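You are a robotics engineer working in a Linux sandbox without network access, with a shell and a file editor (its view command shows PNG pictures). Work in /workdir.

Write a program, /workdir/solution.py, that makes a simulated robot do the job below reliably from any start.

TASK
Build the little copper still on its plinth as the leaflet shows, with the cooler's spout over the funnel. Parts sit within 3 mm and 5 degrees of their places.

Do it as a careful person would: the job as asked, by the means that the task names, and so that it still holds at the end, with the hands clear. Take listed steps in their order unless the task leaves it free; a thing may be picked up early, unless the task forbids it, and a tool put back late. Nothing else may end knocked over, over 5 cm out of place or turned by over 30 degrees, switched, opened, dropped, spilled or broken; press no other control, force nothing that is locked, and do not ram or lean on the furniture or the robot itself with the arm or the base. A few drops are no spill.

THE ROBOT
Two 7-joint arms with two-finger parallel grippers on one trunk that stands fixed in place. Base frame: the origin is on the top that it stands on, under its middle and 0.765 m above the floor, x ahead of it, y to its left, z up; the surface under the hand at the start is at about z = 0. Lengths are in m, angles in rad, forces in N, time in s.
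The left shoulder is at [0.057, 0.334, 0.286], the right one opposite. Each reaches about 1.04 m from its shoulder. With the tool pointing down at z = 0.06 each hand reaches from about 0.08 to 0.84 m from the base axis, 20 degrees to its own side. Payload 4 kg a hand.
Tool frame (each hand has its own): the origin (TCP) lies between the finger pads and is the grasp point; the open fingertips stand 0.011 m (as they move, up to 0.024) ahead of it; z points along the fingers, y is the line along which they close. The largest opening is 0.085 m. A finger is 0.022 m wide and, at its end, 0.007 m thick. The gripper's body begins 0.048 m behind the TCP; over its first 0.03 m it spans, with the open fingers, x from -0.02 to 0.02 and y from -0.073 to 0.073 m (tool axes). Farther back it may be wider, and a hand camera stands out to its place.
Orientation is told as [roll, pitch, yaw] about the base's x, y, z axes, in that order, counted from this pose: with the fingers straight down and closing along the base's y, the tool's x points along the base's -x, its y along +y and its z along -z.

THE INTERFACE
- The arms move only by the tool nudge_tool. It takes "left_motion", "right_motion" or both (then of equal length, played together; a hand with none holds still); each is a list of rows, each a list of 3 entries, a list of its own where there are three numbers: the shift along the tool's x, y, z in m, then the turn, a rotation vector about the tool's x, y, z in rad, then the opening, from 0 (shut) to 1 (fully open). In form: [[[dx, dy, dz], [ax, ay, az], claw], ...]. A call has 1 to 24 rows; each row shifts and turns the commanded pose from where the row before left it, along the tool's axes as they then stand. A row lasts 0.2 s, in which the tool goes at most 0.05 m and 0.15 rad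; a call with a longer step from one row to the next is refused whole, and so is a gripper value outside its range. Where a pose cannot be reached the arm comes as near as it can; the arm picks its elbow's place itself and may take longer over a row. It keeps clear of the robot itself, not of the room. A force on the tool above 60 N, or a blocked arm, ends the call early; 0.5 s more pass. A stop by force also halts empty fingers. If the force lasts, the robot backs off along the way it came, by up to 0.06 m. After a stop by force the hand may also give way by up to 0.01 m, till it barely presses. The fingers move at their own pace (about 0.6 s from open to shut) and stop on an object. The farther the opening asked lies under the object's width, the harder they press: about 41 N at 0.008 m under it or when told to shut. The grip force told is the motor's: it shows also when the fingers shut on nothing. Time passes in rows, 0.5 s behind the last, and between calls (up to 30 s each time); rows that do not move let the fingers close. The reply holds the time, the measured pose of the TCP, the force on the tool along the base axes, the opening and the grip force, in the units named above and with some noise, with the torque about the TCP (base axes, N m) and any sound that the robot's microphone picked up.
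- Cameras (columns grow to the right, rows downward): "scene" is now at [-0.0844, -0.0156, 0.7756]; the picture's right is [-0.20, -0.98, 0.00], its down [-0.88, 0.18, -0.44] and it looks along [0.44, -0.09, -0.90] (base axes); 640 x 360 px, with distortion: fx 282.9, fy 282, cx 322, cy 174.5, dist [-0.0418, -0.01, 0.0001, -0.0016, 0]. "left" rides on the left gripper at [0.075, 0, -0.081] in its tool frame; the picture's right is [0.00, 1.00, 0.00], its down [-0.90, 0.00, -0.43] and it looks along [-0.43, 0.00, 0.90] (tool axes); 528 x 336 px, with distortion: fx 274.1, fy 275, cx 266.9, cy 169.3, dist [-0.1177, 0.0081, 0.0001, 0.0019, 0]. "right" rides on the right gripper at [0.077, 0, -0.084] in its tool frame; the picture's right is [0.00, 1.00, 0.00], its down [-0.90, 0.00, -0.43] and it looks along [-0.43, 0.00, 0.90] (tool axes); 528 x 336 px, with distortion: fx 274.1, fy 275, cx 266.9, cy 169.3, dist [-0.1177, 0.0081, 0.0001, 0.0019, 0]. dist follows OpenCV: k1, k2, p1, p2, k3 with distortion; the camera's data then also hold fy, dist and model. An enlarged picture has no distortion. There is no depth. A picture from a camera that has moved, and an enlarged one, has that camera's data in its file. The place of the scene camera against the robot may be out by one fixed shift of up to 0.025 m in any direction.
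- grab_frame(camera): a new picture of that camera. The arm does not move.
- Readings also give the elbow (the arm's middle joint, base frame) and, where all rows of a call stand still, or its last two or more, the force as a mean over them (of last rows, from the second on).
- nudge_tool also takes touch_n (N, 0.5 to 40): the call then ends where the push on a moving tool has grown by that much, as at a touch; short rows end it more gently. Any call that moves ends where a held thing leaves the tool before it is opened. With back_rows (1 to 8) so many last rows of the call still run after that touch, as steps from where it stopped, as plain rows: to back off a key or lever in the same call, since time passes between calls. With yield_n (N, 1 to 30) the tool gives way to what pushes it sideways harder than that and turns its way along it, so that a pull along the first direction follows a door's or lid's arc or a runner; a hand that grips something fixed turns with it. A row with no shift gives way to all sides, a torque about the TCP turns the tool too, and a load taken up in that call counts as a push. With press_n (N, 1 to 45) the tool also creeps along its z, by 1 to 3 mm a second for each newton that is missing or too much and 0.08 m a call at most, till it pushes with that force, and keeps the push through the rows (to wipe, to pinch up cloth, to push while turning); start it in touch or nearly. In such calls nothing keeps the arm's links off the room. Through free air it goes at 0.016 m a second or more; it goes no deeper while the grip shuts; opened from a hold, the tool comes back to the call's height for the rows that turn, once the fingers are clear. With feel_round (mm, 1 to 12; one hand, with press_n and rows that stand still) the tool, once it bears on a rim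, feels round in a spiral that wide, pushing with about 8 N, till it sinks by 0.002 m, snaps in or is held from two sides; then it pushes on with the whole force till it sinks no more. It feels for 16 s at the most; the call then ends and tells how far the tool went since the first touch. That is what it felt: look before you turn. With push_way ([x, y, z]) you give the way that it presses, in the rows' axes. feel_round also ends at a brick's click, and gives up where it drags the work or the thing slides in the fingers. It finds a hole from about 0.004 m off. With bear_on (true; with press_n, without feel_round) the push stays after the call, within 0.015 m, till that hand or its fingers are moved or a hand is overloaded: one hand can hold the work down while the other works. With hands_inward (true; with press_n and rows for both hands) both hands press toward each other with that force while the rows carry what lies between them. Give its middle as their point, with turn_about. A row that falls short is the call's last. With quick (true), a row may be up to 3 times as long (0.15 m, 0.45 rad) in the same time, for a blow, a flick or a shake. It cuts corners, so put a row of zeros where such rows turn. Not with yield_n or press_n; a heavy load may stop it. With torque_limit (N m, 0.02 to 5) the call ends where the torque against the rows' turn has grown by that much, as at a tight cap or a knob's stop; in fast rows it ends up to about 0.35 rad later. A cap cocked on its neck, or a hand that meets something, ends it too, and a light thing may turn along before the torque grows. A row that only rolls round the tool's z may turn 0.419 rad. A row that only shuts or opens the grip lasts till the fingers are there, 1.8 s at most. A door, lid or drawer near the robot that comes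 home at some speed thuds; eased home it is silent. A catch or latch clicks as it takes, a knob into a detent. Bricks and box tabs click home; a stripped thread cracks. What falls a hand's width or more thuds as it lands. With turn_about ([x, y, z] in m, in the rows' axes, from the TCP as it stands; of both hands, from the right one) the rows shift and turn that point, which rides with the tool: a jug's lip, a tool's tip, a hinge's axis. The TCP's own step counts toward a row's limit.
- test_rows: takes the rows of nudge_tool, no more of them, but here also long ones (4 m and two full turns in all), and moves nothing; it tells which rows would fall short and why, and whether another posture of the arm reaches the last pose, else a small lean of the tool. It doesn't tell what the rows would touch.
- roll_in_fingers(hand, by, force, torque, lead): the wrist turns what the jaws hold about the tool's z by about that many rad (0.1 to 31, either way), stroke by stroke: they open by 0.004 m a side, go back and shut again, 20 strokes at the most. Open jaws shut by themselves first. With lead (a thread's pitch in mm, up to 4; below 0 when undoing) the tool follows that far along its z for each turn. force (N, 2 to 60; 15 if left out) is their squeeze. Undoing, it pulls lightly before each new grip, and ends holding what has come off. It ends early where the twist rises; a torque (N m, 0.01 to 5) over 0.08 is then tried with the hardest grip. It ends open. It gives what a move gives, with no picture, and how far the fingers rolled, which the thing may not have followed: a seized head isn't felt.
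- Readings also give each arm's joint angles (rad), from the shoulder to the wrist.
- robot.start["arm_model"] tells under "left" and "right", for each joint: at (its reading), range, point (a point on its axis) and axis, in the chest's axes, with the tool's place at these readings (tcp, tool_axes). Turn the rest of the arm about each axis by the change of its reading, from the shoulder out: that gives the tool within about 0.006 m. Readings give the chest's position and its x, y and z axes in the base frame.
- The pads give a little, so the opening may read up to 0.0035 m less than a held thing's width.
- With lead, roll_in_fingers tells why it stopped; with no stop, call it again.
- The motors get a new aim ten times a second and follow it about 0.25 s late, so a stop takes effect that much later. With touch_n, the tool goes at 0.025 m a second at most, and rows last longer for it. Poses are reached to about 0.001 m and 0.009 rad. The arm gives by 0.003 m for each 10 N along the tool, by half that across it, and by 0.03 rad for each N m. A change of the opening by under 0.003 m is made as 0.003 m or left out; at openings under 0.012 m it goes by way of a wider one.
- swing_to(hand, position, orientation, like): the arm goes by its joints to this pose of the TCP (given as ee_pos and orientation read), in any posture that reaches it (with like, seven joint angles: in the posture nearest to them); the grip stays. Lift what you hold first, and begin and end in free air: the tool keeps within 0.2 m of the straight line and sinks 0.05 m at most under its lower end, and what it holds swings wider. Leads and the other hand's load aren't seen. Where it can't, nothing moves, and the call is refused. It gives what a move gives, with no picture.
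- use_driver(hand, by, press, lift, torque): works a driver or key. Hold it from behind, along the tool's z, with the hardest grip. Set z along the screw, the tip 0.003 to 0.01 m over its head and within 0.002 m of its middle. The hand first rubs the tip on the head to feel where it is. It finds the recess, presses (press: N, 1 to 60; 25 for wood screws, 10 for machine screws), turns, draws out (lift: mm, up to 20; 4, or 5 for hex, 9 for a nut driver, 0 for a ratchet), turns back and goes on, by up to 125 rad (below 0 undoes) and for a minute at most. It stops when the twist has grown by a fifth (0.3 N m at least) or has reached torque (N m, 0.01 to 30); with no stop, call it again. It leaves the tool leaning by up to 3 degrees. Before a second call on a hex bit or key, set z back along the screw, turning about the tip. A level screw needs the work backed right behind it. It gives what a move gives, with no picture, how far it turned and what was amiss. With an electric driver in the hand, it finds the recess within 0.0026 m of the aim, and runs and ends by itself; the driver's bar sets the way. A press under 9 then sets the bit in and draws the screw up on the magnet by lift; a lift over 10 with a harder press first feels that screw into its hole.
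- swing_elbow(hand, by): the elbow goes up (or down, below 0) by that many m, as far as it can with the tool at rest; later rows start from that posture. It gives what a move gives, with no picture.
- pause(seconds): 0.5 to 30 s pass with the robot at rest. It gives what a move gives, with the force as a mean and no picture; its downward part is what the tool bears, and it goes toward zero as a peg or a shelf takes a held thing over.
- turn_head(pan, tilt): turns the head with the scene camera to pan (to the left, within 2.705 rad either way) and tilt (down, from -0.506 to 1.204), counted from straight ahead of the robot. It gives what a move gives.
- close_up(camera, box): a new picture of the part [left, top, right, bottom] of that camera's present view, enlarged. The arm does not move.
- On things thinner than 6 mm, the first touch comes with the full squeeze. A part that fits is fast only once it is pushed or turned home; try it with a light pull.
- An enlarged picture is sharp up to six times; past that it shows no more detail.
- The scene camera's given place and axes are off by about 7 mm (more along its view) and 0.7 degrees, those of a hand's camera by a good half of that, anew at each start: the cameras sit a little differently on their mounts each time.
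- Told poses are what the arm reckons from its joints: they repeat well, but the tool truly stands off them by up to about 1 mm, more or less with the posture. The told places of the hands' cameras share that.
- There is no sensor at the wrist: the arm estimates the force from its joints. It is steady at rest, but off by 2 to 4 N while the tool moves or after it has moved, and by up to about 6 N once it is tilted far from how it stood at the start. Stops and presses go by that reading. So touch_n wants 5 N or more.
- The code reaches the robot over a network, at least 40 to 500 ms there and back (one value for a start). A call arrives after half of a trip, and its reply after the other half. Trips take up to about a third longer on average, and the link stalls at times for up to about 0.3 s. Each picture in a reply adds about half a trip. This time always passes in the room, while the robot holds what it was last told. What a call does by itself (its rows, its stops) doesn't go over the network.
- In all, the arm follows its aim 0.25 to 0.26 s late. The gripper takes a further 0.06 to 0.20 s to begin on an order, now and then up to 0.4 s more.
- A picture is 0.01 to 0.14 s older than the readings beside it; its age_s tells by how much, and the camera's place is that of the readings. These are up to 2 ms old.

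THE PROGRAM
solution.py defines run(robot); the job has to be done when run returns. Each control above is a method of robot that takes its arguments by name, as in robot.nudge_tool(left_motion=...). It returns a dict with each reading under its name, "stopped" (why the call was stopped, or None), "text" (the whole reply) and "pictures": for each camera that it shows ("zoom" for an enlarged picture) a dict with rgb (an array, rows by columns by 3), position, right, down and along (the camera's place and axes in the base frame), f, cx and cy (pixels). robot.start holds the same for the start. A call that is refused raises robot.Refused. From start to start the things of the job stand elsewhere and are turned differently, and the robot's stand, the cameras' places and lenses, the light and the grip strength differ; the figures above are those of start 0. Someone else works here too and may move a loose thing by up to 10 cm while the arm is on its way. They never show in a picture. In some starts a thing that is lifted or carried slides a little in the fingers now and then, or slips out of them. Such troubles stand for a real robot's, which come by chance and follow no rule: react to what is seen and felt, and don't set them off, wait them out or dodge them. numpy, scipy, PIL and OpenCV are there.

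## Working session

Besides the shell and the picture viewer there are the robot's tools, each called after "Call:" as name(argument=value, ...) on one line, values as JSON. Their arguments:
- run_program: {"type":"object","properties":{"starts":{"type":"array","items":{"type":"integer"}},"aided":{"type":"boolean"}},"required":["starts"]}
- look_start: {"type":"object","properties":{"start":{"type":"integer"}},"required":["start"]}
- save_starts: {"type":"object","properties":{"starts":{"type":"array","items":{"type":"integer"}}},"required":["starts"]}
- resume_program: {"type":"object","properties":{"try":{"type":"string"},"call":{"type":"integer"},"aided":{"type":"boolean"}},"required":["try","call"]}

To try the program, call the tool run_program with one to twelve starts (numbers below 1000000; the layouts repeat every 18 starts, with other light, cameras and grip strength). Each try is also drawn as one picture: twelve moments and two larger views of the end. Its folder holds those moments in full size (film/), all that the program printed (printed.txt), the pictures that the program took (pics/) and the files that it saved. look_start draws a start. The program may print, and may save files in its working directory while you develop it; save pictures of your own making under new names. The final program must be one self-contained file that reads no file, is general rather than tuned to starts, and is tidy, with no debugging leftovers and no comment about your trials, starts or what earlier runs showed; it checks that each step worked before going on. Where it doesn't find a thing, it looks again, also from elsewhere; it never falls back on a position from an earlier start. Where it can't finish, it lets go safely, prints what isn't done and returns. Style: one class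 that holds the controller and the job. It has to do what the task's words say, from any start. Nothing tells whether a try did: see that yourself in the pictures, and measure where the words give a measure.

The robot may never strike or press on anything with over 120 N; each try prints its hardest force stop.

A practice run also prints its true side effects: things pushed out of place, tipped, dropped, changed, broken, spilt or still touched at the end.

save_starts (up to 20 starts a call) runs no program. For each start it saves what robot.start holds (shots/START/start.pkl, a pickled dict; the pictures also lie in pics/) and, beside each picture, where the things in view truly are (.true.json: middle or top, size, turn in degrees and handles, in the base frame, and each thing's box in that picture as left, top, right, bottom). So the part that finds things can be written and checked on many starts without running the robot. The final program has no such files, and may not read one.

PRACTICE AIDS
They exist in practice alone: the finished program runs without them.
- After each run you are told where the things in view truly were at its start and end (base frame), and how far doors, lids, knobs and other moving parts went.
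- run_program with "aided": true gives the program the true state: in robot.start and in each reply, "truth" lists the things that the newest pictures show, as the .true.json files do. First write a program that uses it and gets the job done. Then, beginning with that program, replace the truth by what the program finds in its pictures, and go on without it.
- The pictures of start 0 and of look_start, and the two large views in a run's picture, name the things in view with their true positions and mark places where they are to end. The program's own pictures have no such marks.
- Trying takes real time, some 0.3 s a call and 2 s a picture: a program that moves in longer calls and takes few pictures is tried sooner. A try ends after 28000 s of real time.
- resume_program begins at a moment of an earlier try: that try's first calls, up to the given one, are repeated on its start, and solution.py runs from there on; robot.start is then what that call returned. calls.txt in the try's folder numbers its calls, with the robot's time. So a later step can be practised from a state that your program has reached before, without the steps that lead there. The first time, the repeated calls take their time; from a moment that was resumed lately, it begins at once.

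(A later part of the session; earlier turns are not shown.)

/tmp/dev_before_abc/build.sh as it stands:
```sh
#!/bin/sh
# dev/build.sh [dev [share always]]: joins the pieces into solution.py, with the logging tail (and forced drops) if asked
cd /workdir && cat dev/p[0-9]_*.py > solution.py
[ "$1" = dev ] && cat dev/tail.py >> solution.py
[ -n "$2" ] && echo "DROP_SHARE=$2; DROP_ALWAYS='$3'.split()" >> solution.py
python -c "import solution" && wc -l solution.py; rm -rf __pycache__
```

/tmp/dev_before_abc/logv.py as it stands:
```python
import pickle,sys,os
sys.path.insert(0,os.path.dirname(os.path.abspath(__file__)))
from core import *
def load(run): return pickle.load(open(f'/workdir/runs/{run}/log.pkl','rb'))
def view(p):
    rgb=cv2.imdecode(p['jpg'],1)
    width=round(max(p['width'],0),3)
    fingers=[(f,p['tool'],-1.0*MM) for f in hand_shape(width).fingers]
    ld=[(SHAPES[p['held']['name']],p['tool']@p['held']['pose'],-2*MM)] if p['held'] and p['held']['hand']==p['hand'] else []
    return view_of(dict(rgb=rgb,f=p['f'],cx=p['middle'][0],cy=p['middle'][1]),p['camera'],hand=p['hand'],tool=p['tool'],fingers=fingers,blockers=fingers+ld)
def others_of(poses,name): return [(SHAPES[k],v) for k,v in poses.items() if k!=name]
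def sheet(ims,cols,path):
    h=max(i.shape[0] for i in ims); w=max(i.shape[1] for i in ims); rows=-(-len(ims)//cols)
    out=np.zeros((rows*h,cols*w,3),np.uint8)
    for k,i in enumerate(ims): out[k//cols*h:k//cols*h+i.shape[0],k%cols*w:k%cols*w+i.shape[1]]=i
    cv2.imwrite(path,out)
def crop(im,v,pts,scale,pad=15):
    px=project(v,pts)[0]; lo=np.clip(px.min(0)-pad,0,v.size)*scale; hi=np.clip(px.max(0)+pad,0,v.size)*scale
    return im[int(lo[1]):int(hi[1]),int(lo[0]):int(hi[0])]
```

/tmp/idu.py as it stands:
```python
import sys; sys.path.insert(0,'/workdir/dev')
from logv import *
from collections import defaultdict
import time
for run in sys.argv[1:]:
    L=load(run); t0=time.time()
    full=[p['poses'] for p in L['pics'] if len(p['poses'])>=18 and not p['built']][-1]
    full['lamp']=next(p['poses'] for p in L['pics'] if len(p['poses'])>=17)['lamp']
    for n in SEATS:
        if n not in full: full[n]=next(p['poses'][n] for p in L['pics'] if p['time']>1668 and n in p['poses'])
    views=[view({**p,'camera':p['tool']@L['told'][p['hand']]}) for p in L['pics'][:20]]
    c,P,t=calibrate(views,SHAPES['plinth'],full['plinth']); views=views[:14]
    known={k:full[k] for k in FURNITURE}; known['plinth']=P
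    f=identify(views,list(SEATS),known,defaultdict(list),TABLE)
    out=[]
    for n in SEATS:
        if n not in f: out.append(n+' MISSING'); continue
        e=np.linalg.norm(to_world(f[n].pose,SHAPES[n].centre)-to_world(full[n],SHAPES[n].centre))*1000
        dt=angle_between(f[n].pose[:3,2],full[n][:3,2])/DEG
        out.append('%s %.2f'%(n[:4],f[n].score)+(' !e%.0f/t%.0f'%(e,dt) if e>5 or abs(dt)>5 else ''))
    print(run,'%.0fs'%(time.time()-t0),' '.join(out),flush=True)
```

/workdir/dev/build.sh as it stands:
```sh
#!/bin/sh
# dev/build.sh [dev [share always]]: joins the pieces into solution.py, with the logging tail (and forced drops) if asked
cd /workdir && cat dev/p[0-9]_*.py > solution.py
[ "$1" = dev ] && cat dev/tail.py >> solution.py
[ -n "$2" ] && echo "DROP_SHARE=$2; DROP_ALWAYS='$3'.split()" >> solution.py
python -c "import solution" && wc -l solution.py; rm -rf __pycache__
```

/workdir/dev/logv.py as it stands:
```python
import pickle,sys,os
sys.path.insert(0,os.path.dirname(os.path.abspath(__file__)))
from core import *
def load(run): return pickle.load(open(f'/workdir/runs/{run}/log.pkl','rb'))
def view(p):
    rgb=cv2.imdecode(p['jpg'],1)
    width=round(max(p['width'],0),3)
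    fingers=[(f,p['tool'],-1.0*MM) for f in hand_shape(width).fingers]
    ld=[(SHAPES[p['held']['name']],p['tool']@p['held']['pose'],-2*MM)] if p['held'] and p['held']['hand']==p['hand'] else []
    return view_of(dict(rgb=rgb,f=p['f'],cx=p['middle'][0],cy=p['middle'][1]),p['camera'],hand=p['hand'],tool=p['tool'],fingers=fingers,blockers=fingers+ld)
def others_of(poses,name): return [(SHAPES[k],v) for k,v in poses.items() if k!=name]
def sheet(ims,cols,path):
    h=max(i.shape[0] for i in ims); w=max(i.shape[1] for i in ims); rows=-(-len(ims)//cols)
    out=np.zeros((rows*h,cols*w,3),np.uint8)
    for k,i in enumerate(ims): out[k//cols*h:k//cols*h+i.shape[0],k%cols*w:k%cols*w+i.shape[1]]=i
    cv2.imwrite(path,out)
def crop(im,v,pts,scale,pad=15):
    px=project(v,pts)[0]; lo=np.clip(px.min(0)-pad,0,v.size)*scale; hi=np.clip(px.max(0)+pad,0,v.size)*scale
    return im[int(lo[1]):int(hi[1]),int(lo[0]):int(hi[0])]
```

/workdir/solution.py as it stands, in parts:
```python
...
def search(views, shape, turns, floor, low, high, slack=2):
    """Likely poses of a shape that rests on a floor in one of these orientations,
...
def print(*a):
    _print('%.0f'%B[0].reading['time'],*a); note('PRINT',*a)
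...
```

```bash
cd /workdir && cat dev/p2_fit.py dev/p5_arm.py
```

```text
# ------------------------------------------------------------ model fitting
# A view is a picture with its camera's pose (x right, y down, z along), the
# products of its colour gradients, and the things that may hide others in it.

EDGE_CONTRAST = 0.012
POINTS_ALIKE = 8
MAX_ZOOM = 2.2
FLOORS = (0, 8 * MM, 22 * MM)  # the table, a tray's mat, the plinth
MOUNT_SPREAD = [4 * MM, 4 * MM, 8 * MM, 0.007, 0.007, 0.007]
ARM_SPREAD, ARM_OFFSET = [0.4 * MM] * 3 + [0.001] * 3, [0.7 * MM] * 3  # from view to view, and common to an arm's views


def camera_pose(picture):
    axes = Rotation.from_matrix(np.array([picture["right"], picture["down"], picture["along"]]).T)
    return pose_of(picture["position"], axes.as_rotvec())


def zoom_box(lens, camera, points):
    """The box of a camera's picture that holds these points, in the picture's own proportions."""
    size = np.array(lens["rgb"].shape[1::-1])
    local = to_local(camera, points)
    flat = np.clip(local[:, :2] / np.maximum(local[:, 2:], 0.02), -1.2, 1.2)
    square = np.sum(flat ** 2, axis=1, keepdims=True)
    pixels = lens["f"] * flat * (1 + lens["dist"][0] * square + lens["dist"][1] * square ** 2) + [lens["cx"], lens["cy"]]
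    low, high = np.clip(pixels.min(axis=0) - 12, 0, size), np.clip(pixels.max(axis=0) + 12, 0, size)
    half = size / 2 * max(*((high - low) / size), 1 / MAX_ZOOM)
    middle = np.clip((low + high) / 2, half, size - half)
    return np.round(np.r_[middle - half, middle + half]).astype(int).tolist()


def view_of(picture, camera, **more):
    rgb = cv2.GaussianBlur(picture["rgb"].astype(np.float32), (0, 0), 0.7)
    gx, gy = (cv2.Scharr(rgb, cv2.CV_32F, *way) / 32 for way in ((1, 0), (0, 1)))
    light = cv2.GaussianBlur(rgb.mean(axis=2), (0, 0), 5) + 40
    tensor = np.dstack([(a * b).mean(axis=2) for a, b in ((gx, gx), (gx, gy), (gy, gy))]) / light[..., None] ** 2
    more = {"blockers": [], "response": None, **more}
    return Record(rgb=picture["rgb"], tensor=tensor, camera=camera, f=picture["f"],
                  middle=np.array([picture["cx"], picture["cy"]]), size=np.array(rgb.shape[1::-1]), **more)


def project(view, points):
    """Pixels and depths of points in a view."""
    p = to_local(view.camera, points)
    depth = np.maximum(p[..., 2], 1e-3)
    return view.f * p[..., :2] / depth[..., None] + view.middle, depth


def in_frame(view, pixels, border=3):
    return np.all((pixels > border) & (pixels < view.size - 1 - border), axis=-1)


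def expected_edges(view, shape, pose, others=()):
    """The shape's edge points that the view should show, with their tangents."""
    eye = view.camera[:3, 3]
    pixel, depth = project(view, to_world(pose, shape.centre))
    if depth < 0.03 or not in_frame(view, pixel, -view.f * shape.reach / depth):
        return np.zeros((0, 3)), np.zeros((0, 3))
    points, tangents = visible_edges(shape, to_local(pose, eye))
    points, tangents = to_world(pose, points), tangents @ pose[:3, :3].T
    shown = in_frame(view, project(view, points)[0])
    sight = to_world(pose, shape.centre) - eye
    for other, where, depth in [*view.blockers, *((s, p, 0.4 * MM) for s, p in others)]:
        offset = to_world(where, other.centre) - eye
        offset -= sight * min(offset @ sight / (sight @ sight), 1)
        if offset @ offset < (shape.reach + other.reach) ** 2:
            shown[shown] = ~hidden_by(other, where, points[shown], eye, 2.5 * MM, depth)
    return points[shown], tangents[shown]


def edge_evidence(view, points, tangents, reach):
    """Searches the picture across each expected edge, this far either way.

    Gives the offsets (m) and strengths (0 to 1) of the edges met, how a shift
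    of the point moves it across its edge, and the size of a pixel there."""
    pixels, depth = project(view, points)
    along = unit(project(view, points + 1e-4 * tangents)[0] - pixels)
    across = np.c_[-along[:, 1], along[:, 0]]
    scale = depth / view.f
    half = int(reach / np.median(scale)) + 4
    ticks = np.arange(-half, half + 1)
    where = (pixels[:, None] + ticks[:, None] * across[:, None]).astype(np.float32)
    xx, xy, yy = np.moveaxis(cv2.remap(view.tensor, where, None, cv2.INTER_CUBIC), -1, 0)
    nx, ny = across[:, :1], across[:, 1:]
    square = np.maximum(xx * nx * nx + 2 * xy * nx * ny + yy * ny * ny, 0)
    slope = np.sqrt(square)
    left, right = np.roll(slope, 1, axis=1), np.roll(slope, -1, axis=1)
    peak = (slope > left) & (slope >= right) & (square > 0.8 * (xx + yy))
    peak[:, [0, -1]] = False
    sharp = slope - ndimage.grey_opening(slope, size=(1, 9))
    strength = peak * sharp ** 2 / (sharp ** 2 + EDGE_CONTRAST ** 2)
    offset = (ticks + peak * 0.5 * (right - left) / np.maximum(2 * slope - left - right, 1e-9)) * scale[:, None]
    best = np.argsort(-strength, axis=1)[:, :6]
    slant = -np.sum(across * (pixels - view.middle), axis=1) / view.f
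    normal = np.c_[across, slant] @ view.camera[:3, :3].T
    return np.take_along_axis(offset, best, 1), np.take_along_axis(strength, best, 1), normal, scale


def shares(points, eye):
    """Weights for edge points, small where an eye sees them crowded together."""
    seen = unit(points - eye) * np.linalg.norm(points[0] - eye)
    return 1 / cKDTree(seen).query_ball_point(seen, 1 * MM, return_length=True)


def gather_evidence(views, shape, pose, others, reach):
    """The edge evidence of all views, or None if they show too little of the shape."""
    found = []
    for view in views:
        points, tangents = expected_edges(view, shape, pose, others)
        if len(points) > 5:
            found.append((*edge_evidence(view, points, tangents, reach), shares(points, view.camera[:3, 3]), points))
    if not found:
        return None
    offset, strength, normal, scale, share, points = (np.concatenate(x) for x in zip(*found))
    pivot = to_world(pose, shape.centre)
    arm = np.cross(points - pivot, normal)
    if shape.telltale:  # its spin is read from that piece alone
        arm -= np.outer(arm @ pose[:3, 2], pose[:3, 2])
    return Record(offset=offset, strength=strength, scale=scale, share=share, pivot=pivot, lever=np.c_[normal, arm])


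def nearest_edges(evidence, moved, tolerance):
    """For each point, the offset and the weight of the edge that suits it best."""
    spread = np.maximum(tolerance, 0.7 * evidence.scale)[:, None]
    weight = evidence.strength * np.exp(-0.5 * ((evidence.offset - moved[:, None]) / spread) ** 2)
    best = weight.argmax(axis=1)[:, None]
    return np.take_along_axis(evidence.offset, best, 1)[:, 0], weight.max(axis=1)


def search_twist(evidence, spread, reach):
    """The twist that lays most of the expected edges on real ones, by sampling."""
    rng = np.random.default_rng(0)
    use = rng.permutation(len(evidence.scale))[:500]
    ticks = np.linspace(-reach, reach, 81)
    gap = ticks[:, None] - evidence.offset[use, None]
    lever, rows = evidence.lever[use] * 40 / reach, np.arange(len(use)) * 81
    best = np.zeros((1, 6))
    for shrink in (1.0, 0.5, 0.25, 0.12):
        tolerance = np.maximum(0.2 * reach * shrink, 0.7 * evidence.scale[use])[:, None, None]
        field = (evidence.strength[use, None] * np.exp(-0.5 * (gap / tolerance) ** 2)).max(axis=2)
        field[:, [0, -1]] = 0
        tries = np.vstack([best, rng.choice(best, 800) + rng.normal(size=(800, 6)) * spread * shrink])
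        cells = np.clip(tries @ lever.T + 40.5, 0, 80).astype(np.intp)
        best = tries[np.argsort(-field.ravel()[cells + rows].sum(axis=1))[:12]]
    return best[0]


def fit_pose(views, shape, pose, shift, turn, others=(), rounds=2):
    """Fits a pose that is good to about this shift (m) and turn (rad) to the views.

    The result's support is the share of the expected edges that was found."""
    spread = np.r_[np.ones(3) * shift, np.ones(3) * turn]
    prior, done = np.diag(1 / spread ** 2), np.zeros(6)
    for step in range(rounds + 2):
        searching = step < rounds
        scope = spread * 0.4 ** step
        reach = max(searching * (2 * scope[:3].max() + scope[3:].max() * shape.reach), 1.2 * MM)
        evidence = gather_evidence(views, shape, pose, others, reach)
        if evidence is None:
            return Record(pose=pose, support=0.0, count=0, extent=0)
        twist = search_twist(evidence, scope, reach) if searching else np.zeros(6)
        for tolerance in (0.4 * MM, 0.3 * MM, 0.2 * MM, 0.2 * MM):
            offset, weight = nearest_edges(evidence, evidence.lever @ twist, tolerance)
            weighted = evidence.lever.T * weight / (POINTS_ALIKE * np.maximum(evidence.scale, 0.3 * MM) ** 2)
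            information = weighted @ evidence.lever
            twist = np.linalg.solve(information + prior, weighted @ offset - prior @ done)
        pose, done = twisted(pose, twist, evidence.pivot), done + twist
    weight = nearest_edges(evidence, evidence.lever @ twist, 0.3 * MM)[1]
    return Record(pose=pose, support=np.average(weight, weights=evidence.share), count=len(weight),
                  extent=evidence.share.sum(), covariance=np.linalg.inv(information + prior))


def fit_resting(views, shape, pose, shift, turn, others):
    """Fits a loose part. It is taken to rest on the floor that it is close to,
    and to stand upright if that suits the views as well."""
    def on_floor(pose, tilt):
        lowest = to_world(pose, shape.skin)[:, 2].min()
        floor = min(FLOORS, key=lambda z: abs(z - lowest))
        sink = (lowest - floor) * (abs(lowest - floor) < 3.5 * MM)
        sight = views[-1].camera[:3, 3] - to_world(pose, shape.centre)
        pose = shifted(pose, -sink * (sight / sight[2] if len(views) == 1 else UP))
        return fit_pose(views, shape, pose, [1.2 * MM, 1.2 * MM, 0.05 * MM if sink else 1.2 * MM], [tilt, tilt, 0.03], others)

    fit = on_floor(fit_pose(views, shape, pose, shift, turn, others).pose, 0.02)
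    if angle_between(fit.pose[:3, 2], UP) > 35 * DEG:
        return fit
    top = np.r_[shape.centre[:2], 0.8 * shape.high[2]]
    upright = on_floor(pose_of(to_world(fit.pose, top), UP * heading(fit.pose)) @ pose_of(-top), 0.001)
    return upright if upright.support > fit.support - (0.1 if angle_between(pose[:3, 2], UP) < 0.5 * DEG else 0.03) else fit


def fit_held(view, shape, pose):
    """Fits a held part's pose in the tool's frame. One picture says little about
    its distance, so that is mostly kept, unless the part has slid in the fingers."""
    to_tool = np.linalg.inv(view.tool)
    blockers = [(other, to_tool @ where, depth) for other, where, depth in view.fingers]
    view = Record(**{**vars(view), "camera": to_tool @ view.camera, "blockers": blockers})
    fit = fit_pose([view], shape, pose, np.array([1.2, 0.6, 0.8]) * MM, [0.01, 0.025, 0.01])
    slid = fit_pose([view], shape, pose, np.array([4, 1, 6]) * MM, [0.03, 0.15, 0.06], rounds=3)
    centre = to_world(pose, shape.centre)
    sight, slide = unit(centre - view.camera[:3, 3]), to_world(slid.pose, shape.centre) - centre
    likely = slide @ to_tool[:3, 2] < 1 * MM < np.linalg.norm(np.cross(slide, sight))  # downward, and plain to see
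    if slid.support > fit.support + (0.06 if likely else 0.2):
        return slid
    gap = (to_world(fit.pose, shape.centre) - centre) @ sight
    fit.pose = shifted(fit.pose, -sight * np.clip(0.7 * gap, -MM, MM))
    return fit


def calibrate(views, shape, pose):
    """Finds how far each camera sits off its told mount, from the views of a shape
    that stands level on the table. Turns the views' cameras to suit, and gives
    the corrections and the shape's pose."""
    corrections = {view.hand: np.eye(4) for view in views}
    hands = list(corrections)
    prior = np.diag(np.r_[0.02, 0.02, 0.2 * MM, 0.001, 0.001, 0.1, (MOUNT_SPREAD + ARM_OFFSET) * len(hands)] ** -2.0)
    done = np.zeros(len(prior))
    for shift, turn, rounds in ((6 * MM, 0.02, 3), (2 * MM, 0.01, 1)):
        pivot, terms = to_world(pose, shape.centre), []
        for view in views:
            fit = fit_pose([view], shape, pose, shift, turn, rounds=rounds)
            if fit.support > 0.45 and fit.count > 300:
                axes, eye, first = view.camera[:3, :3], view.camera[:3, 3], 6 + 9 * hands.index(view.hand)
                slope = np.eye(6, len(prior))
                slope[:, first:first + 9] = -np.block([[axes, np.cross(axes.T, pivot - eye).T, np.eye(3)], [0 * axes, axes, 0 * axes]])
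                gap = np.r_[to_world(fit.pose, shape.centre) - pivot, turn_between(pose, fit.pose)]
                terms.append((slope, gap, np.linalg.inv(fit.covariance + np.diag(np.square(ARM_SPREAD)))))
        trust = np.ones(len(terms))
        for _ in range(6):
            step = np.linalg.solve(prior + sum(t * a.T @ w @ a for t, (a, b, w) in zip(trust, terms)),
                                   sum(t * a.T @ w @ b for t, (a, b, w) in zip(trust, terms)) - prior @ done)
            trust = [1 / (1 + (a @ step - b) @ w @ (a @ step - b) / 12) for a, b, w in terms]
        pose, done = twisted(pose, step[:6], pivot), done + step
        for hand, (*twist, offset) in zip(hands, step[6:].reshape(-1, 3, 3)):
            corrections[hand] = corrections[hand] @ pose_of(*twist)
            for view in views:
                if view.hand == hand:
                    view.camera = shifted(view.camera @ pose_of(*twist), offset)
    return corrections, pose, sum(trust)

# ---------------------------------------------------------- arms and hands

HANDS = ("left", "right")
SIDE = {"left": 1.0, "right": -1.0}
SHOULDER = np.array([0.06, 0.33, 0.286])
UPPER_ARM, FOREARM, WRIST_TO_TCP = 0.421, 0.314, 0.3095
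SWIVEL = 30 * DEG
FINGERS_DOWN = np.diag([-1.0, 1.0, -1.0])
MAX_OPENING = 0.085
ROW_SHIFT, ROW_TURN, CALL_ROWS = 0.04, 0.135, 24


def tool_pose(position, roll=0.0, pitch=0.0, yaw=0.0):
    pose = pose_of(position)
    pose[:3, :3] = Rotation.from_euler("xyz", [roll, pitch, yaw]).as_matrix() @ FINGERS_DOWN
    return pose


def for_hand(hand, poses):
    """Mirrors tool poses of the left hand to this hand, or back."""
    mirror = np.diag([1, SIDE[hand], 1, 1])
    return mirror @ poses @ mirror


def forearms(wrists, swivel):
    """For stacked places of the left wrist, with the elbow swung out this far: the
    forearm's axes (y through the elbow's hinge, z along), the elbow's angle and its height."""
    span, way = np.linalg.norm(wrists - SHOULDER, axis=1, keepdims=True), unit(wrists - SHOULDER)
    ahead = np.clip((span ** 2 + UPPER_ARM ** 2 - FOREARM ** 2) / (2 * span * UPPER_ARM), -0.9999, 0.9999)
    over = unit(UP - way * way[:, 2:])
    upper = ahead * way + np.sqrt(1 - ahead ** 2) * (np.cos(swivel) * over + np.sin(swivel) * np.cross(over, way))
    along = unit(span * way - UPPER_ARM * upper)
    hinge = unit(np.cross(upper, along))
    return np.stack([np.cross(hinge, along), hinge, along], -1), angle_between(upper, along), SHOULDER[2] + UPPER_ARM * upper[:, 2]


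def wrist_joints(hand, poses, swivel):
    """The last four joint angles and the elbow's height for stacked tool poses."""
    poses = for_hand(hand, poses)
    axes, q4, elbow = forearms(poses[:, :3, 3] - WRIST_TO_TCP * poses[:, :3, 2], swivel)
    turn = np.moveaxis(np.swapaxes(axes, 1, 2) @ poses[:, :3, :3], 0, -1)
    return q4, np.arctan2(turn[1, 2], turn[0, 2]), np.arccos(np.clip(turn[2, 2], -1, 1)), np.arctan2(-turn[2, 1], turn[2, 0]), elbow


def joint_room(hand, poses):
    """How far (rad) stacked tool poses keep from joint limits, from stretched joints and from a low elbow."""
    q4, q5, q6, q7, elbow = np.stack([wrist_joints(hand, poses, swivel) for swivel in (0, SWIVEL)], axis=1)
    q7 = np.unwrap(q7, axis=0)
    return np.min([4 * (2.5 - q4), q4 - 0.5, 2.6 - np.abs(q5), 2 * (q6 - 0.2), 1.95 - q6, 3.0 - np.abs(q7), 6 * (elbow - 0.35)], axis=(0, 1))


def tip_ahead(opening):
    """How far the fingertips stand ahead of the TCP; they swing on links."""
    return np.sqrt(0.057 ** 2 - (opening / 2 - 0.005) ** 2) - 0.0325


@cache
def hand_shape(opening):
    """The gripper with its camera and wrist in the tool's frame, and the room that each skin point needs."""
    y, tip = opening / 2 / MM, tip_ahead(opening) / MM
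    knuckle = -62 - 25 * (y / 42.5) ** 1.3
    finger = [((-11, y, tip - 4), (11, y + 7, tip), 4), ((-11, y, tip - 38), (11, y + 7, tip - 4), 6),
              ((-7, y + 7, tip - 38), (7, y + 13.5, tip - 7), 8), ((-15, y, tip - 50), (15, y + 16, tip - 38), 11),
              ((-15, y + 8, tip - 62), (15, y + 34, tip - 44), 14), ((-14, 30, knuckle - 7), (14, max(66, y + 31), tip - 62), 20)]
    other = [((a[0], -b[1], a[2]), (b[0], -a[1], b[2]), step) for a, b, step in finger]
    body = [((-20, -41, -98), (20, 41, -48), 17), ((-55, -13, -118), (-32, 13, -82), 20),
            ((65, -15, -115), (99, 15, -86), 16), ((35, -54, -168), (80, 54, -140), 30)]
    blocks = [block(a, b, step, shows_edges=False) for a, b, step in finger + other + body]
    wrist = [[0.042 * np.cos(a), 0.042 * np.sin(a), z] for z in np.arange(-0.1, -0.37, -0.025) for a in np.arange(10) * np.pi / 5]
    skin = np.vstack([b.skin for b in blocks] + [wrist])
    room = np.interp(skin[:, 2] / MM, [-150, tip - 45, tip - 15], [12 * MM, 5 * MM, 1.5 * MM])
    return Record(skin=skin, room=room, hull=ConvexHull(skin).vertices,
                  fingers=[shape_of(*blocks[:6]), shape_of(*blocks[6:12]), shape_of(blocks[12])])


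def straight(start, end, step=ROW_SHIFT):
    """Poses on the straight way from one pose to another, without the first."""
    twist = twist_between(start, end)
    count = int(max(np.linalg.norm(twist[:3]) / step, np.linalg.norm(twist[3:]) / ROW_TURN)) + 1
    return np.array([twisted(start, twist * k / count) for k in range(1, count + 1)])


def sweep(hand, start, end):
    """Poses from start to end, a row apart, with the wrist going round the
    shoulder, its joints turning evenly and the tool's height changing evenly."""
    def between(pair):
        return np.linspace(*pair, 241)

    ends = for_hand(hand, np.array([start, end]))
    joints = between(np.transpose(wrist_joints("left", ends, SWIVEL / 2)[1:4]))
    turns = Rotation.from_euler("ZYZ", joints + [0, 0, np.pi]).as_matrix()
    wrists = ends[:, :3, 3] - WRIST_TO_TCP * ends[:, :3, 2]
    flat = (wrists - SHOULDER) @ [1, 1j, 0]
    flat = between(np.abs(flat)) * np.exp(1j * between(np.angle(flat)))
    wrists, poses = np.c_[SHOULDER[0] + flat.real, SHOULDER[1] + flat.imag, between(wrists[:, 2])], between(ends)
    for _ in range(6):
        poses[:, :3, :3] = forearms(wrists, SWIVEL / 2)[0] @ turns
        poses[:, :3, 3] = wrists + WRIST_TO_TCP * poses[:, :3, 2]
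        wrists[:, 2] += 0.5 * (between(ends[:, 2, 3]) - poses[:, 2, 3])
    steps = np.diff(poses, axis=0)
    rows = np.cumsum(np.maximum(np.linalg.norm(steps[:, :3, 3], axis=1) / ROW_SHIFT,
                                np.linalg.norm(steps[:, :3, :3], axis=(1, 2)) / (2 ** 0.5 * ROW_TURN)))
    marks = np.linspace(0, rows[-1], 2 + int(1.15 * rows[-1]))[1:-1]
    return [*for_hand(hand, poses[np.searchsorted(rows, marks)]), end]


def rows_along(start, path, claw):
    """The rows of nudge_tool that lead through a path of poses."""
    rows = []
    for pose in path:
        step = np.linalg.inv(start) @ pose
        rows.append([step[:3, 3].tolist(), Rotation.from_matrix(step[:3, :3]).as_rotvec().tolist(), claw])
        start = pose
    return rows
```

```bash
cd /workdir && cat dev/p6_plan.py
```

```text
# ---------------------------------------------------------------- planning

HOME_YAW = 150 * DEG
HOME = tool_pose((0.22, 0.63, 0.36), yaw=HOME_YAW)
PARKED = {hand: for_hand(hand, HOME) for hand in HANDS}
HOME_JOINTS = [-1.08, 0.07, 0.0, 1.62, 0.0, 1.45, 1.6]
PILLAR = shape_of(lathe([(0, 0), (55, 0), (55, 700), (0, 700)]))
PILLARS = [(PILLAR, pose_of(foot)) for foot in ((0.057, 0.334, 0), (0.057, -0.334, 0), (-0.03, 0, 0))]
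IDLE_HAND = shape_of(block((-60, -80, -340), (100, 80, 15), 40))
SPINS = np.array([spun(angle) for angle in np.arange(0, 360, 15) * DEG])
STAND_OFF, ASIDE_RISE = 0.07, 0.013
DRAWN_BACK = pose_of(UP * -STAND_OFF)
OPEN_SPOT = np.array([0.4, 0.15])
CRUISE = 0.105  # clears any loose part, wherever it has been put
SPARE, RELEASE_SPARE = (16 * MM, 9 * MM), 8 * MM
COMFORT, FAIR_COST, REGRIP_COST = 8 * MM, 4.5, 1.0
TAKING, PUTTING = 0, 1


def gaps_to(obstacles, points, room):
    """For stacked sets of points, how much more than their room they keep from each obstacle."""
    low, high = points.min(axis=(0, 1)), points.max(axis=(0, 1))
    gaps = np.ones((len(obstacles), len(points)))
    for gap, (shape, pose) in zip(gaps, obstacles):
        centre = to_world(pose, shape.centre)
        if np.linalg.norm(centre - np.clip(centre, low, high)) < shape.reach + 0.03:
            local = to_local(pose, points)
            near = np.all(np.abs(local - shape.centre) < shape.high - shape.centre + 0.03, axis=-1)
            distance = np.ones(near.shape)
            distance[near] = distance_to(shape, local[near])
            gap[:] = (distance - room).min(axis=1)
    return gaps


def crowding(poses, skin, room, obstacles):
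    """A cost for stacked poses of a skin that grows as it nears the table or a
    thing, and is infinite where it lacks its room."""
    points = to_world(poses, skin)
    gaps = np.vstack([(points[..., 2] - room).min(axis=1), gaps_to(obstacles, points, room)])
    return np.where(gaps < 0, np.inf, np.maximum(1 - gaps / COMFORT, 0) ** 2).sum(axis=0)


def crowding_along(poses, opening, ways, lengths, obstacles, cost):
    """Adds to a cost the worst crowding of the hand as it draws away from each pose."""
    hand, worst = hand_shape(opening), np.zeros(len(poses))
    for length in lengths:
        left = np.isfinite(cost + worst)
        if left.any():
            there = shifted(poses, ways * length)[left]
            worst[left] = np.maximum(worst[left], crowding(there, hand.skin, hand.room, obstacles))
    return cost + worst


def posture_cost(hand, poses, way, length):
    """A cost for tool poses that lean or that come near the arm's limits, there or further along a way."""
    room = np.minimum(joint_room(hand, poses), joint_room(hand, shifted(poses, way * length)))
    lean = angle_between(poses[:, :3, 2], -UP)
    return np.where((room > 0.08) & (lean < 100 * DEG), 0.8 * (lean / (45 * DEG)) ** 1.5 + 2 * np.maximum(0.35 - room, 0), np.inf)


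def grips_across(shape):
    """Grips across a part's cylinders: tool poses, width and a cost that favours a long line of contact."""
    for rank, (foot, top, radius) in enumerate(np.array(shape.grips) * MM):
        heights = np.linspace(top - 4.5 * MM, foot + 4.5 * MM, 1 + int((top - foot) / (14 * MM)))
        line, tip, thin = UP * np.linspace(foot, top, 120)[:, None], tip_ahead(2 * radius), radius < 6 * MM
        depths, asides = ((3.2, 4.5, 7.5, 11), (0, 6, -8)) if thin else ((1.3, 2.5, 4.5, 7.5, 11), (0, 6))
        for height, depth, aside, lean in product(heights, depths, asides, range(-165, 181, 15)):
            base = tool_pose(UP * height, pitch=lean * DEG) @ pose_of((np.sign(np.sin(2 * lean * DEG)) * aside * MM, 0, depth * MM - tip))
            x, _, z = to_local(base, line).T
            contact = (top - foot) * np.mean((np.abs(x) < 10 * MM) & (z < tip) & (z > tip - 35 * MM)) / MM
            shallow = depth < 0.07 * min(abs(lean), 180 - abs(lean), 45 if thin else 60)
            if not (contact < 5.4 or shallow or (aside and (lean % 90 == 0 or top - foot > 15 * MM))):
                cost = 0.3 * rank + 0.04 * (max(16 - contact, 0) + max(7.5 - depth, 0) + abs(aside)) + 0.2 * max(8 - contact, 0) ** 2
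                yield shape.grip_frames[rank] @ SPINS @ base, 2 * radius, cost


def grips_by_ends(shape):
    """Grips from end to end, for a part that has rolled against something."""
    length = shape.high[2]
    for roll in (-90, 90):
        yield SPINS @ tool_pose(UP * length / 2, roll=roll * DEG) @ pose_of(UP * (6 * MM - tip_ahead(length))), length, 1.5


@cache
def grips_of(name):
    """The ways to hold a part that leave the hand clear of it. Each has tool
    poses in the part's frame, spun about the held cylinder, and their costs."""
    shape, grips = SHAPES[name], []
    for poses, width, cost in chain(grips_across(shape), grips_by_ends(shape) if name in FLAT_ENDED else []):
        trial = poses[:1] if shape.round else poses
        gaps = [gaps_to([(shape, np.eye(4))], to_world(shifted(trial, -trial[:, :3, 2] * back), hand.skin), hand.room * share)
                for hand, share, back in [(hand_shape(width + 3 * MM), 0.2, 0)]
                + [(hand_shape(width + SPARE[1]), 0.6, back) for back in np.arange(0, STAND_OFF, 0.01)]]
        cost = np.where(np.min(gaps, axis=(0, 1)) > 0, cost, np.inf) * np.ones(len(poses))
        if np.isfinite(cost).any():
            grips.append(Record(poses=poses, width=width, cost=cost))
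    return grips


def way_out(shape, pose, parts):
    """The direction in which a part comes free of the others: straight up, unless one overhangs it."""
    def scraping(way):
        points = to_world(np.array([shifted(pose, way * length) for length in np.arange(4, 70, 6) * MM]), shape.skin)
        return np.maximum(-gaps_to(parts, points, 0.5 * MM).min(axis=1), 0).sum() + 5 * MM * (1 - way[2]) ** 0.5

    return min(tilted((0, 25, 50))[:, :, 2], key=scraping)


def seat_of(name, poses):
    """Where a part belongs, from the poses of the things that take it."""
    _, *hosts = SEATS[name]
    points = np.array([to_world(poses[host], np.multiply(point, MM)) for host, point, _ in hosts])
    own = np.mean([point for _, _, point in hosts], axis=0) * MM
    yaw = heading(poses["plinth"]) if len(hosts) == 1 else np.arctan2(*(points[1] - points[0])[1::-1])
    return pose_of(points.mean(axis=0), UP * yaw) @ pose_of(-own)


def centring(name, poses):
    """A small shift from a part's seat toward its place in a still without play, so that the play does not add up."""
    ideal = {"plinth": poses["plinth"]}
    for part in SEATS:
        ideal[part] = seat_of(part, ideal)
    gap = (ideal[name] - seat_of(name, poses))[:3, 3] * [1, 1, 0]
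    return unit(gap) * min(np.linalg.norm(gap), 1 * MM)


def alike(shape, a, b, shift, turn):
    """Whether two poses of a shape differ by less than this; a round shape's spin does not count."""
    angle = angle_between(a[:3, 2], b[:3, 2]) if shape.round else np.linalg.norm(turn_between(a, b))
    return np.linalg.norm(to_world(a, shape.centre) - to_world(b, shape.centre)) < shift and angle < turn


def resting_poses(name, poses):
    """Poses at which a part can be put aside: on the freest spot of the bare table ahead
    of either tray, and for a pipe that has left them, in its bushes."""
    shape, stand = SHAPES[name], poses["cooler tray"] @ PIPE_STAND
    rests = [stand] if name == "pipe" and not (name in poses and alike(shape, poses[name], stand, 0.01, 10 * DEG)) else []
    taken = cKDTree(np.vstack([to_world(pose, SHAPES[other].skin) for other, pose in poses.items() if other != name])[:, :2])
    turns = [turn for tilt in RESTING_TILTS[name]
             for turn in turned([0] if shape.round and tilt % 180 == 0 else range(0, 360, 45), rolls=[-tilt])]
    for tray, side in (("boiler tray", 1), ("cooler tray", -1)):
        grid = to_world(poses[tray], np.array(list(product(range(190, 301, 10), range(-20, 71, 10), [0]))) * [MM, side * MM, 0])
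        free = taken.query(grid[:, :2])[0]
        best = np.argmax(np.minimum(free, 0.1) - 0.1 * grid[:, 0])
        if free[best] > shape.reach + 0.01:
            rests += [posed(shape, turn, grid[best] - UP * ((shape.skin - shape.centre) @ turn[2]).min()) for turn in turns]
    return rests


def taking_costs(picks, width, way, obstacles, cost):
    """Adds to a cost the crowding of the hand as it comes to a part and lifts it, for each spare opening."""
    cost = crowding_along(picks, width, way, (0, 0.012, 0.03, 0.05), obstacles, cost)
    return np.array([crowding_along(picks, width + spare, -picks[:, :3, 2], (0, 0.01, 0.022, 0.036, 0.052, STAND_OFF),
                                    obstacles, cost + 0.4 * rank) for rank, spare in enumerate(SPARE)])


def placing_cost(places, width, rise, obstacles, cost):
    """Adds to a cost the crowding of the hand as it lowers a part, lets go and draws back."""
    cost = crowding_along(places, width, UP, np.linspace(0, rise, 4), obstacles, cost)
    return crowding_along(places, width + RELEASE_SPARE, -places[:, :3, 2], (0, 0.015, 0.035, STAND_OFF), obstacles, cost)


def holding_costs(tools, grips, rise, shunned):
    """For tool poses by state, grip and spin: the costs of taking and of putting with either
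    hand, and a first guess at the crowding, from the table alone. Grips like the
    shunned tool poses are taken only for want of others."""
    hands = [hand_shape(grip.width) for grip in grips]
    guess = np.stack([2 * crowding(tools[:, g].reshape(-1, 4, 4), hand.skin[hand.hull], hand.room[hand.hull], [])
                      .reshape(len(tools), -1) + 0.15 for g, hand in enumerate(hands)], axis=1)
    own = np.zeros(guess.shape) + [grip.cost for grip in grips]
    own[0] += sum(np.sum(tools[0, ..., :3, :3] * tried[:3, :3], axis=(-1, -2)) > 2.7 for tried in shunned)
    able = np.isfinite(guess + own) & (tools[..., 2, 2] < 0.2)
    poses, costs = tools[able], np.full((2, *able.shape, len(HANDS)), np.inf)
    for h, hand in enumerate(HANDS):
        costs[TAKING, able, h] = (own[able] + posture_cost(hand, poses, -poses[:, :3, 2], STAND_OFF)
                                  + 3.5 * np.maximum(-SIDE[hand] * poses[:, 1, 3], 0) + 0.03 * np.abs(wrist_joints(hand, poses, 0)[3]))
        costs[PUTTING, able, h] = posture_cost(hand, poses, UP, rise + 0.05)
    return costs, guess


def cheapest_series(costs, goal):
    """The cost and the legs (from state, to state, hold) of the cheapest way from
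    the first state to a goal, given the costs of taking and putting by state and hold."""
    taking, putting = costs.reshape(2, len(goal), -1)
    to_go = np.where(goal, 0, np.inf)
    for _ in range(5):
        landing = putting + (to_go + REGRIP_COST * ~goal)[:, None]
        leaving = taking + landing.min(axis=0)
        to_go = np.where(goal, 0, leaving.min(axis=1))
    state, legs = 0, []
    while np.isfinite(to_go[0]) and not goal[state]:
        hold = leaving[state].argmin()
        legs.append((state, state := landing[:, hold].argmin(), np.unravel_index(hold, costs.shape[2:])))
    return to_go[0], legs


def plan_carry(name, pose, goals, rise, obstacles, rests=(), shunned=(), limit=30):
    """The first carry of the best series that takes a part from its pose, if need be by way
    of rests, to one of the goals, onto which it is lowered by rise; None if all cost over
    the limit. Crowding is worked out only for the holds of the series that looks best so far."""
    shape, grips, states = SHAPES[name], grips_of(name), np.array([pose, *rests, *goals])
    goal, way = np.arange(len(states)) > len(rests), way_out(shape, pose, [(s, p) for s, p in obstacles if s.grips])
    tools = states[:, None, None] @ np.array([grip.poses for grip in grips])
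    plain, guess = holding_costs(tools, grips, rise, shunned)
    costs, checked = plain + guess[..., None], {}
    while True:
        cost, legs = cheapest_series(costs.min(axis=3, keepdims=True) if shape.round else costs, goal)
        holds = {(phase, leg[phase], leg[2][0]) for leg in legs for phase in (TAKING, PUTTING)}
        if cost > limit or holds <= checked.keys():
            break
        for key in holds - checked.keys():
            phase, state, g = key
            start = np.where(np.isfinite(plain[key]).any(axis=1), 0, np.inf)
            checked[key] = (placing_cost(tools[state, g], grips[g].width, rise if goal[state] else ASIDE_RISE, obstacles, start)[None]
                            if phase == PUTTING else taking_costs(tools[state, g], grips[g].width, UP if state else way, obstacles, start))
            costs[key] = plain[key] + checked[key].min(axis=0)[:, None]
    if cost > limit:
        return None
    _, state, (g, spin, h) = legs[0]
    spin = costs[TAKING, 0, g, :, h].argmin() if shape.round else spin
    return Record(cost=cost, name=name, hand=HANDS[h], grip=grips[g].poses[spin], width=grips[g].width, way=way, goal=states[state],
                  opening=grips[g].width + SPARE[checked[TAKING, 0, g][:, spin].argmin()])


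def plan_place(held, tool, goals, rise, obstacles):
    """The tool pose that best brings a part, as it is held, to one of the goals,
    with that goal's index; earlier goals are preferred. None if there is none."""
    shape = SHAPES[held.name]
    spins = SPINS if shape.round else SPINS[:1]
    in_hand = held.planned if alike(shape, held.planned, held.pose, 3 * MM, 4 * DEG) else held.pose
    places = np.concatenate([goal @ spins for goal in goals]) @ np.linalg.inv(in_hand)
    index = np.arange(len(places)) // len(spins)
    cost = posture_cost(held.hand, places, UP, rise + 0.05) + 5 * (index > 0) - 0.1 * np.sum(places[:, :3, :3] * tool[:3, :3], axis=(1, 2))
    cost = placing_cost(places, held.width, rise, obstacles, cost)
    return Record(place=places[cost.argmin()], index=index[cost.argmin()]) if np.isfinite(cost.min()) else None


def obstacles_among(poses, *left_out):
    return PILLARS + [(SHAPES[name], pose) for name, pose in poses.items() if name not in left_out]


def plan_step(name, poses, loose, shunned):
    """The next carry toward seating a part: onto its seat if a fair grip allows it, else to a
    place where it can be gripped anew, else a carry of the loose part that is in the way."""
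    pose, seat, rise = poses[name], seat_of(name, poses), SEATS[name][0] * MM
    descent = to_world(np.array([shifted(seat, UP * height) for height in np.linspace(0, rise + 0.05, 8)]), SHAPES[name].skin)

    def seating(*left_out):
        obstacles = obstacles_among(poses, name, *left_out)
        if np.any(gaps_to([(SHAPES[other], poses[other]) for other in set(loose) - {name, *left_out}], descent, 10 * MM) < 0):
            return None
        return (plan_carry(name, pose, [seat], rise, obstacles, (), shunned[name], FAIR_COST)
                or plan_carry(name, pose, [seat], rise, obstacles, resting_poses(name, poses), shunned[name]))

    if plan := seating():
        return plan
    gaps = {other: min(np.linalg.norm(poses[other][:2, 3] - p[:2, 3]) for p in (pose, seat)) - SHAPES[other].reach
            for other in loose if other != name}
    near = [other for other in sorted(gaps, key=gaps.get) if gaps[other] < 0.1]
    if not near or not seating(*near):
        return None
    plans = (plan_carry(other, poses[other], resting_poses(other, poses), ASIDE_RISE, obstacles_among(poses, other), (), shunned[other])
             for other in chain(filter(seating, near), near))
    return next(filter(None, plans), None)


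def aimed(mount, target, yaw, pitch, distance):
    """The tool pose from which a camera on this mount sees a target, clear above the fingers."""
    pose = tool_pose((0, 0, 0), pitch=pitch * DEG, yaw=yaw * DEG)
    return shifted(pose, target - to_world(pose @ mount, unit(np.array([0, -0.2, 1])) * distance))


def plan_look(hand, mount, target, direction, distance, obstacles):
    """The cost and the tool pose of the best look at a target from about this direction and distance."""
    stops = list(product(range(0, 360, 20), (-30, -15, 0, 15, 30), distance * np.array([1, 1.2, 1.45, 1.75])))
    poses = np.array([aimed(mount, target, *stop) for stop in stops])
    sight = (poses @ mount)[:, :3, 3] - target
    cost = (posture_cost(hand, poses, UP, 0.05) + 4 * angle_between(sight, direction)
            + np.linalg.norm(sight, axis=1) / distance + np.where(poses[:, 2, 3] < CRUISE + 0.02, np.inf, 0))
    cost = crowding_along(poses, MAX_OPENING, UP, (-0.015, 0.02), obstacles, cost)
    return cost.min(), poses[cost.argmin()]


def plan_route(hand, start, end, opening, load, obstacles):
    """The lowest free path between two tool poses: up, across and down, if need be by
    way of the open middle of the table. The load holds points of a carried part in
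    the tool's frame. None if there is none."""
    shape = hand_shape(opening)
    skin, room = np.vstack([shape.skin, load]), np.r_[np.maximum(shape.room, 8 * MM), np.full(len(load), 9 * MM)]
    limit = min(0, joint_room(hand, start[None])[0] - 0.05)

    def free(path, first_room, last_room):
        fine = np.concatenate([straight(a, b, 0.015) for a, b in zip(path, path[1:])])
        rooms = np.linspace(first_room, last_room, len(fine) + 1)[1:]
        return joint_room(hand, fine).min() > limit and np.isfinite(crowding(fine, skin, rooms, obstacles)).all()

    def over(pose, height, load_room):
        """A free pose at this height, straight over a pose or else slanting toward the open table."""
        tight, snug = (np.r_[0.5 * shape.room, np.full(len(load), r)] for r in (load_room, 0))
        inward = unit(np.r_[OPEN_SPOT * [1, SIDE[hand]] - pose[:2, 3], 0])
        for drift in (0, 0.04, 0.1, 0.18):
            top = shifted(pose, UP * max(height - pose[2, 3], 0) + inward * drift)
            if free([top, top], room, room) and (free([top, pose], room, snug) if drift else free([top, pose], tight, tight)):
                return top
        return None

    def cruising(pose):
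        return pose[2, 3] + CRUISE - (skin @ pose[2, :3] + pose[2, 3]).min()

    lowest = min(start[2, 3], end[2, 3])
    if np.linalg.norm(end[:2, 3] - start[:2, 3]) > 0.08:
        lowest = max(lowest, cruising(start), cruising(end))
    for height in np.arange(lowest, 0.5, 0.02):
        if (first := over(start, height, -0.01)) is None or (last := over(end, height, 0)) is None:
            continue
        inward = [shifted(pose, [max(0.35 - pose[0, 3], 0), -0.3 * pose[1, 3], 0]) for pose in (first, last)]
        for stops in ([first, last], [first, inward[1], last], [first, inward[0], last], [first, *inward, last]):
            across = [pose for a, b in zip(stops, stops[1:]) for pose in sweep(hand, a, b)]
            if free([first, *across], room, room):
                return [first, first, *across, last, end]
    return None
```

```bash
sleep 560; cat /tmp/a1.txt /tmp/a2.txt
```

```text
023_start18 100s lamp 0.77 flas 0.57 wick 0.68 funn 0.70 stov 0.58 pede 0.63 boil 0.60 tub 0.62 seal 0.72 coil 0.56 colu 0.78 bask 0.67 head 0.53 pipe 0.55 ther 0.73
023_start19 84s lamp 0.70 flas 0.68 wick 0.70 funn 0.74 stov 0.52 pede 0.66 boil 0.67 tub 0.61 seal 0.72 coil 0.56 colu 0.68 bask 0.56 head 0.66 pipe 0.60 ther 0.72
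023_start20 110s lamp 0.74 flas 0.66 wick 0.70 funn 0.73 stov 0.64 pede 0.63 boil 0.56 tub 0.64 seal 0.72 coil 0.57 colu 0.73 bask 0.67 head 0.66 pipe 0.56 ther 0.61
024_start29 96s lamp 0.73 flas 0.54 wick 0.66 funn 0.65 stov 0.57 pede 0.60 boil 0.62 tub 0.60 seal 0.63 coil 0.48 colu 0.69 bask 0.56 head 0.56 pipe 0.53 ther 0.70
024_start30 137s lamp 0.65 flas 0.46 wick 0.65 funn 0.60 stov 0.54 pede 0.52 boil 0.62 tub 0.55 seal 0.67 coil 0.48 colu 0.65 bask 0.58 head 0.52 pipe 0.49 ther 0.61
027_start46 90s lamp 0.71 flas 0.53 wick 0.72 funn 0.66 stov 0.55 pede 0.59 boil 0.64 tub 0.61 seal 0.70 coil 0.53 colu 0.72 bask 0.61 head 0.59 pipe 0.52 ther 0.75
027_start49 83s lamp 0.67 flas 0.55 wick 0.67 funn 0.56 stov 0.60 pede 0.54 boil 0.56 tub 0.56 !e32/t0 seal 0.75 coil 0.48 colu 0.71 bask 0.62 head 0.53 pipe 0.51 ther 0.74
027_start50 153s lamp 0.63 flas 0.54 wick 0.62 funn 0.75 stov 0.44 pede 0.60 boil 0.52 tub 0.64 seal 0.56 coil 0.54 colu 0.56 bask 0.47 head 0.58 pipe 0.55 ther 0.75
```

```bash
for i in $(seq 50); do pgrep -f idu.py >/dev/null || break; sleep 10; done; cat /tmp/a1.txt /tmp/a2.txt; pgrep -f idu.py
```

```text
023_start18 100s lamp 0.77 flas 0.57 wick 0.68 funn 0.70 stov 0.58 pede 0.63 boil 0.60 tub 0.62 seal 0.72 coil 0.56 colu 0.78 bask 0.67 head 0.53 pipe 0.55 ther 0.73
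023_start19 84s lamp 0.70 flas 0.68 wick 0.70 funn 0.74 stov 0.52 pede 0.66 boil 0.67 tub 0.61 seal 0.72 coil 0.56 colu 0.68 bask 0.56 head 0.66 pipe 0.60 ther 0.72
023_start20 110s lamp 0.74 flas 0.66 wick 0.70 funn 0.73 stov 0.64 pede 0.63 boil 0.56 tub 0.64 seal 0.72 coil 0.57 colu 0.73 bask 0.67 head 0.66 pipe 0.56 ther 0.61
023_start22 281s lamp 0.55 flas 0.58 wick 0.46 funn 0.60 stov 0.41 pede 0.47 boil 0.49 tub 0.50 !e20/t0 seal 0.47 !e0/t180 coil 0.46 colu 0.49 bask 0.44 head 0.54 pipe 0.51 ther 0.56 !e3/t13
024_start24 102s lamp 0.53 flas 0.49 wick 0.62 funn 0.61 stov 0.46 pede 0.58 boil 0.50 tub 0.53 seal 0.58 coil 0.50 colu 0.60 bask 0.48 head 0.53 pipe 0.54 ther 0.69
024_start26 78s lamp 0.66 flas 0.61 wick 0.68 funn 0.71 stov 0.52 pede 0.55 boil 0.57 tub 0.64 seal 0.62 coil 0.55 colu 0.67 bask 0.57 head 0.56 pipe 0.55 ther 0.74
024_start27 92s lamp 0.71 flas 0.59 wick 0.68 funn 0.63 stov 0.73 pede 0.65 boil 0.64 tub 0.61 seal 0.71 coil 0.53 colu 0.69 bask 0.65 head 0.59 pipe 0.52 ther 0.75
024_start29 96s lamp 0.73 flas 0.54 wick 0.66 funn 0.65 stov 0.57 pede 0.60 boil 0.62 tub 0.60 seal 0.63 coil 0.48 colu 0.69 bask 0.56 head 0.56 pipe 0.53 ther 0.70
024_start30 137s lamp 0.65 flas 0.46 wick 0.65 funn 0.60 stov 0.54 pede 0.52 boil 0.62 tub 0.55 seal 0.67 coil 0.48 colu 0.65 bask 0.58 head 0.52 pipe 0.49 ther 0.61
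027_start46 90s lamp 0.71 flas 0.53 wick 0.72 funn 0.66 stov 0.55 pede 0.59 boil 0.64 tub 0.61 seal 0.70 coil 0.53 colu 0.72 bask 0.61 head 0.59 pipe 0.52 ther 0.75
027_start49 83s lamp 0.67 flas 0.55 wick 0.67 funn 0.56 stov 0.60 pede 0.54 boil 0.56 tub 0.56 !e32/t0 seal 0.75 coil 0.48 colu 0.71 bask 0.62 head 0.53 pipe 0.51 ther 0.74
027_start50 153s lamp 0.63 flas 0.54 wick 0.62 funn 0.75 stov 0.44 pede 0.60 boil 0.52 tub 0.64 seal 0.56 coil 0.54 colu 0.56 bask 0.47 head 0.58 pipe 0.55 ther 0.75
027_start51 77s lamp 0.67 flas 0.55 wick 0.68 funn 0.65 stov 0.52 pede 0.54 boil 0.58 tub 0.53 seal 0.61 coil 0.53 colu 0.64 bask 0.54 head 0.51 pipe 0.56 ther 0.75
027_start52 76s lamp 0.69 flas 0.61 wick 0.59 funn 0.78 stov 0.50 pede 0.61 boil 0.52 tub 0.63 seal 0.62 coil 0.57 colu 0.62 bask 0.53 head 0.64 pipe 0.58 ther 0.79
```

```bash
cd /workdir && dev/build.sh && python - <<'E'
import ast,re
src=open('solution.py').read(); t=ast.parse(src)
names={}
for n in ast.walk(t):
    if isinstance(n,(ast.FunctionDef,ast.ClassDef)): names[n.name]=n.lineno
for n in t.body:
    if isinstance(n,ast.Assign):
        for x in ast.walk(n):
            if isinstance(x,ast.Name) and isinstance(x.ctx,ast.Store): names[x.id]=n.lineno
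    if isinstance(n,(ast.Import,ast.ImportFrom)):
        for a in n.names: names[a.asname or a.name]=n.lineno
for k,l in names.items():
    if len(re.findall(r'\b'+k+r'\b',src))<2: print('unused',k,l)
print('classes',[n.name for n in ast.walk(t) if isinstance(n,ast.ClassDef)])
print('longest line',max(map(len,src.splitlines())))
for i,l in enumerate(src.splitlines(),1):
    if re.search(r'open\(|pickle|truth|print\(|debug|trial|start \d|time\.',l): print(i,l.strip()[:140])
E
cp solution.py /tmp/clean_a.py
```

```text
1868 solution.py
unused __init__ 1327
classes ['StillBuilder']
longest line 149
633 # level plane, a tile of the table at a time.
1073 trial = poses[:1] if shape.round else poses
1074 gaps = [gaps_to([(shape, np.eye(4))], to_world(shifted(trial, -trial[:, :3, 2] * back), hand.skin), hand.room * share)
1849 print(trouble)
1864 print("Not built in: " + ", ".join(left) if left else "The still is built.")
```

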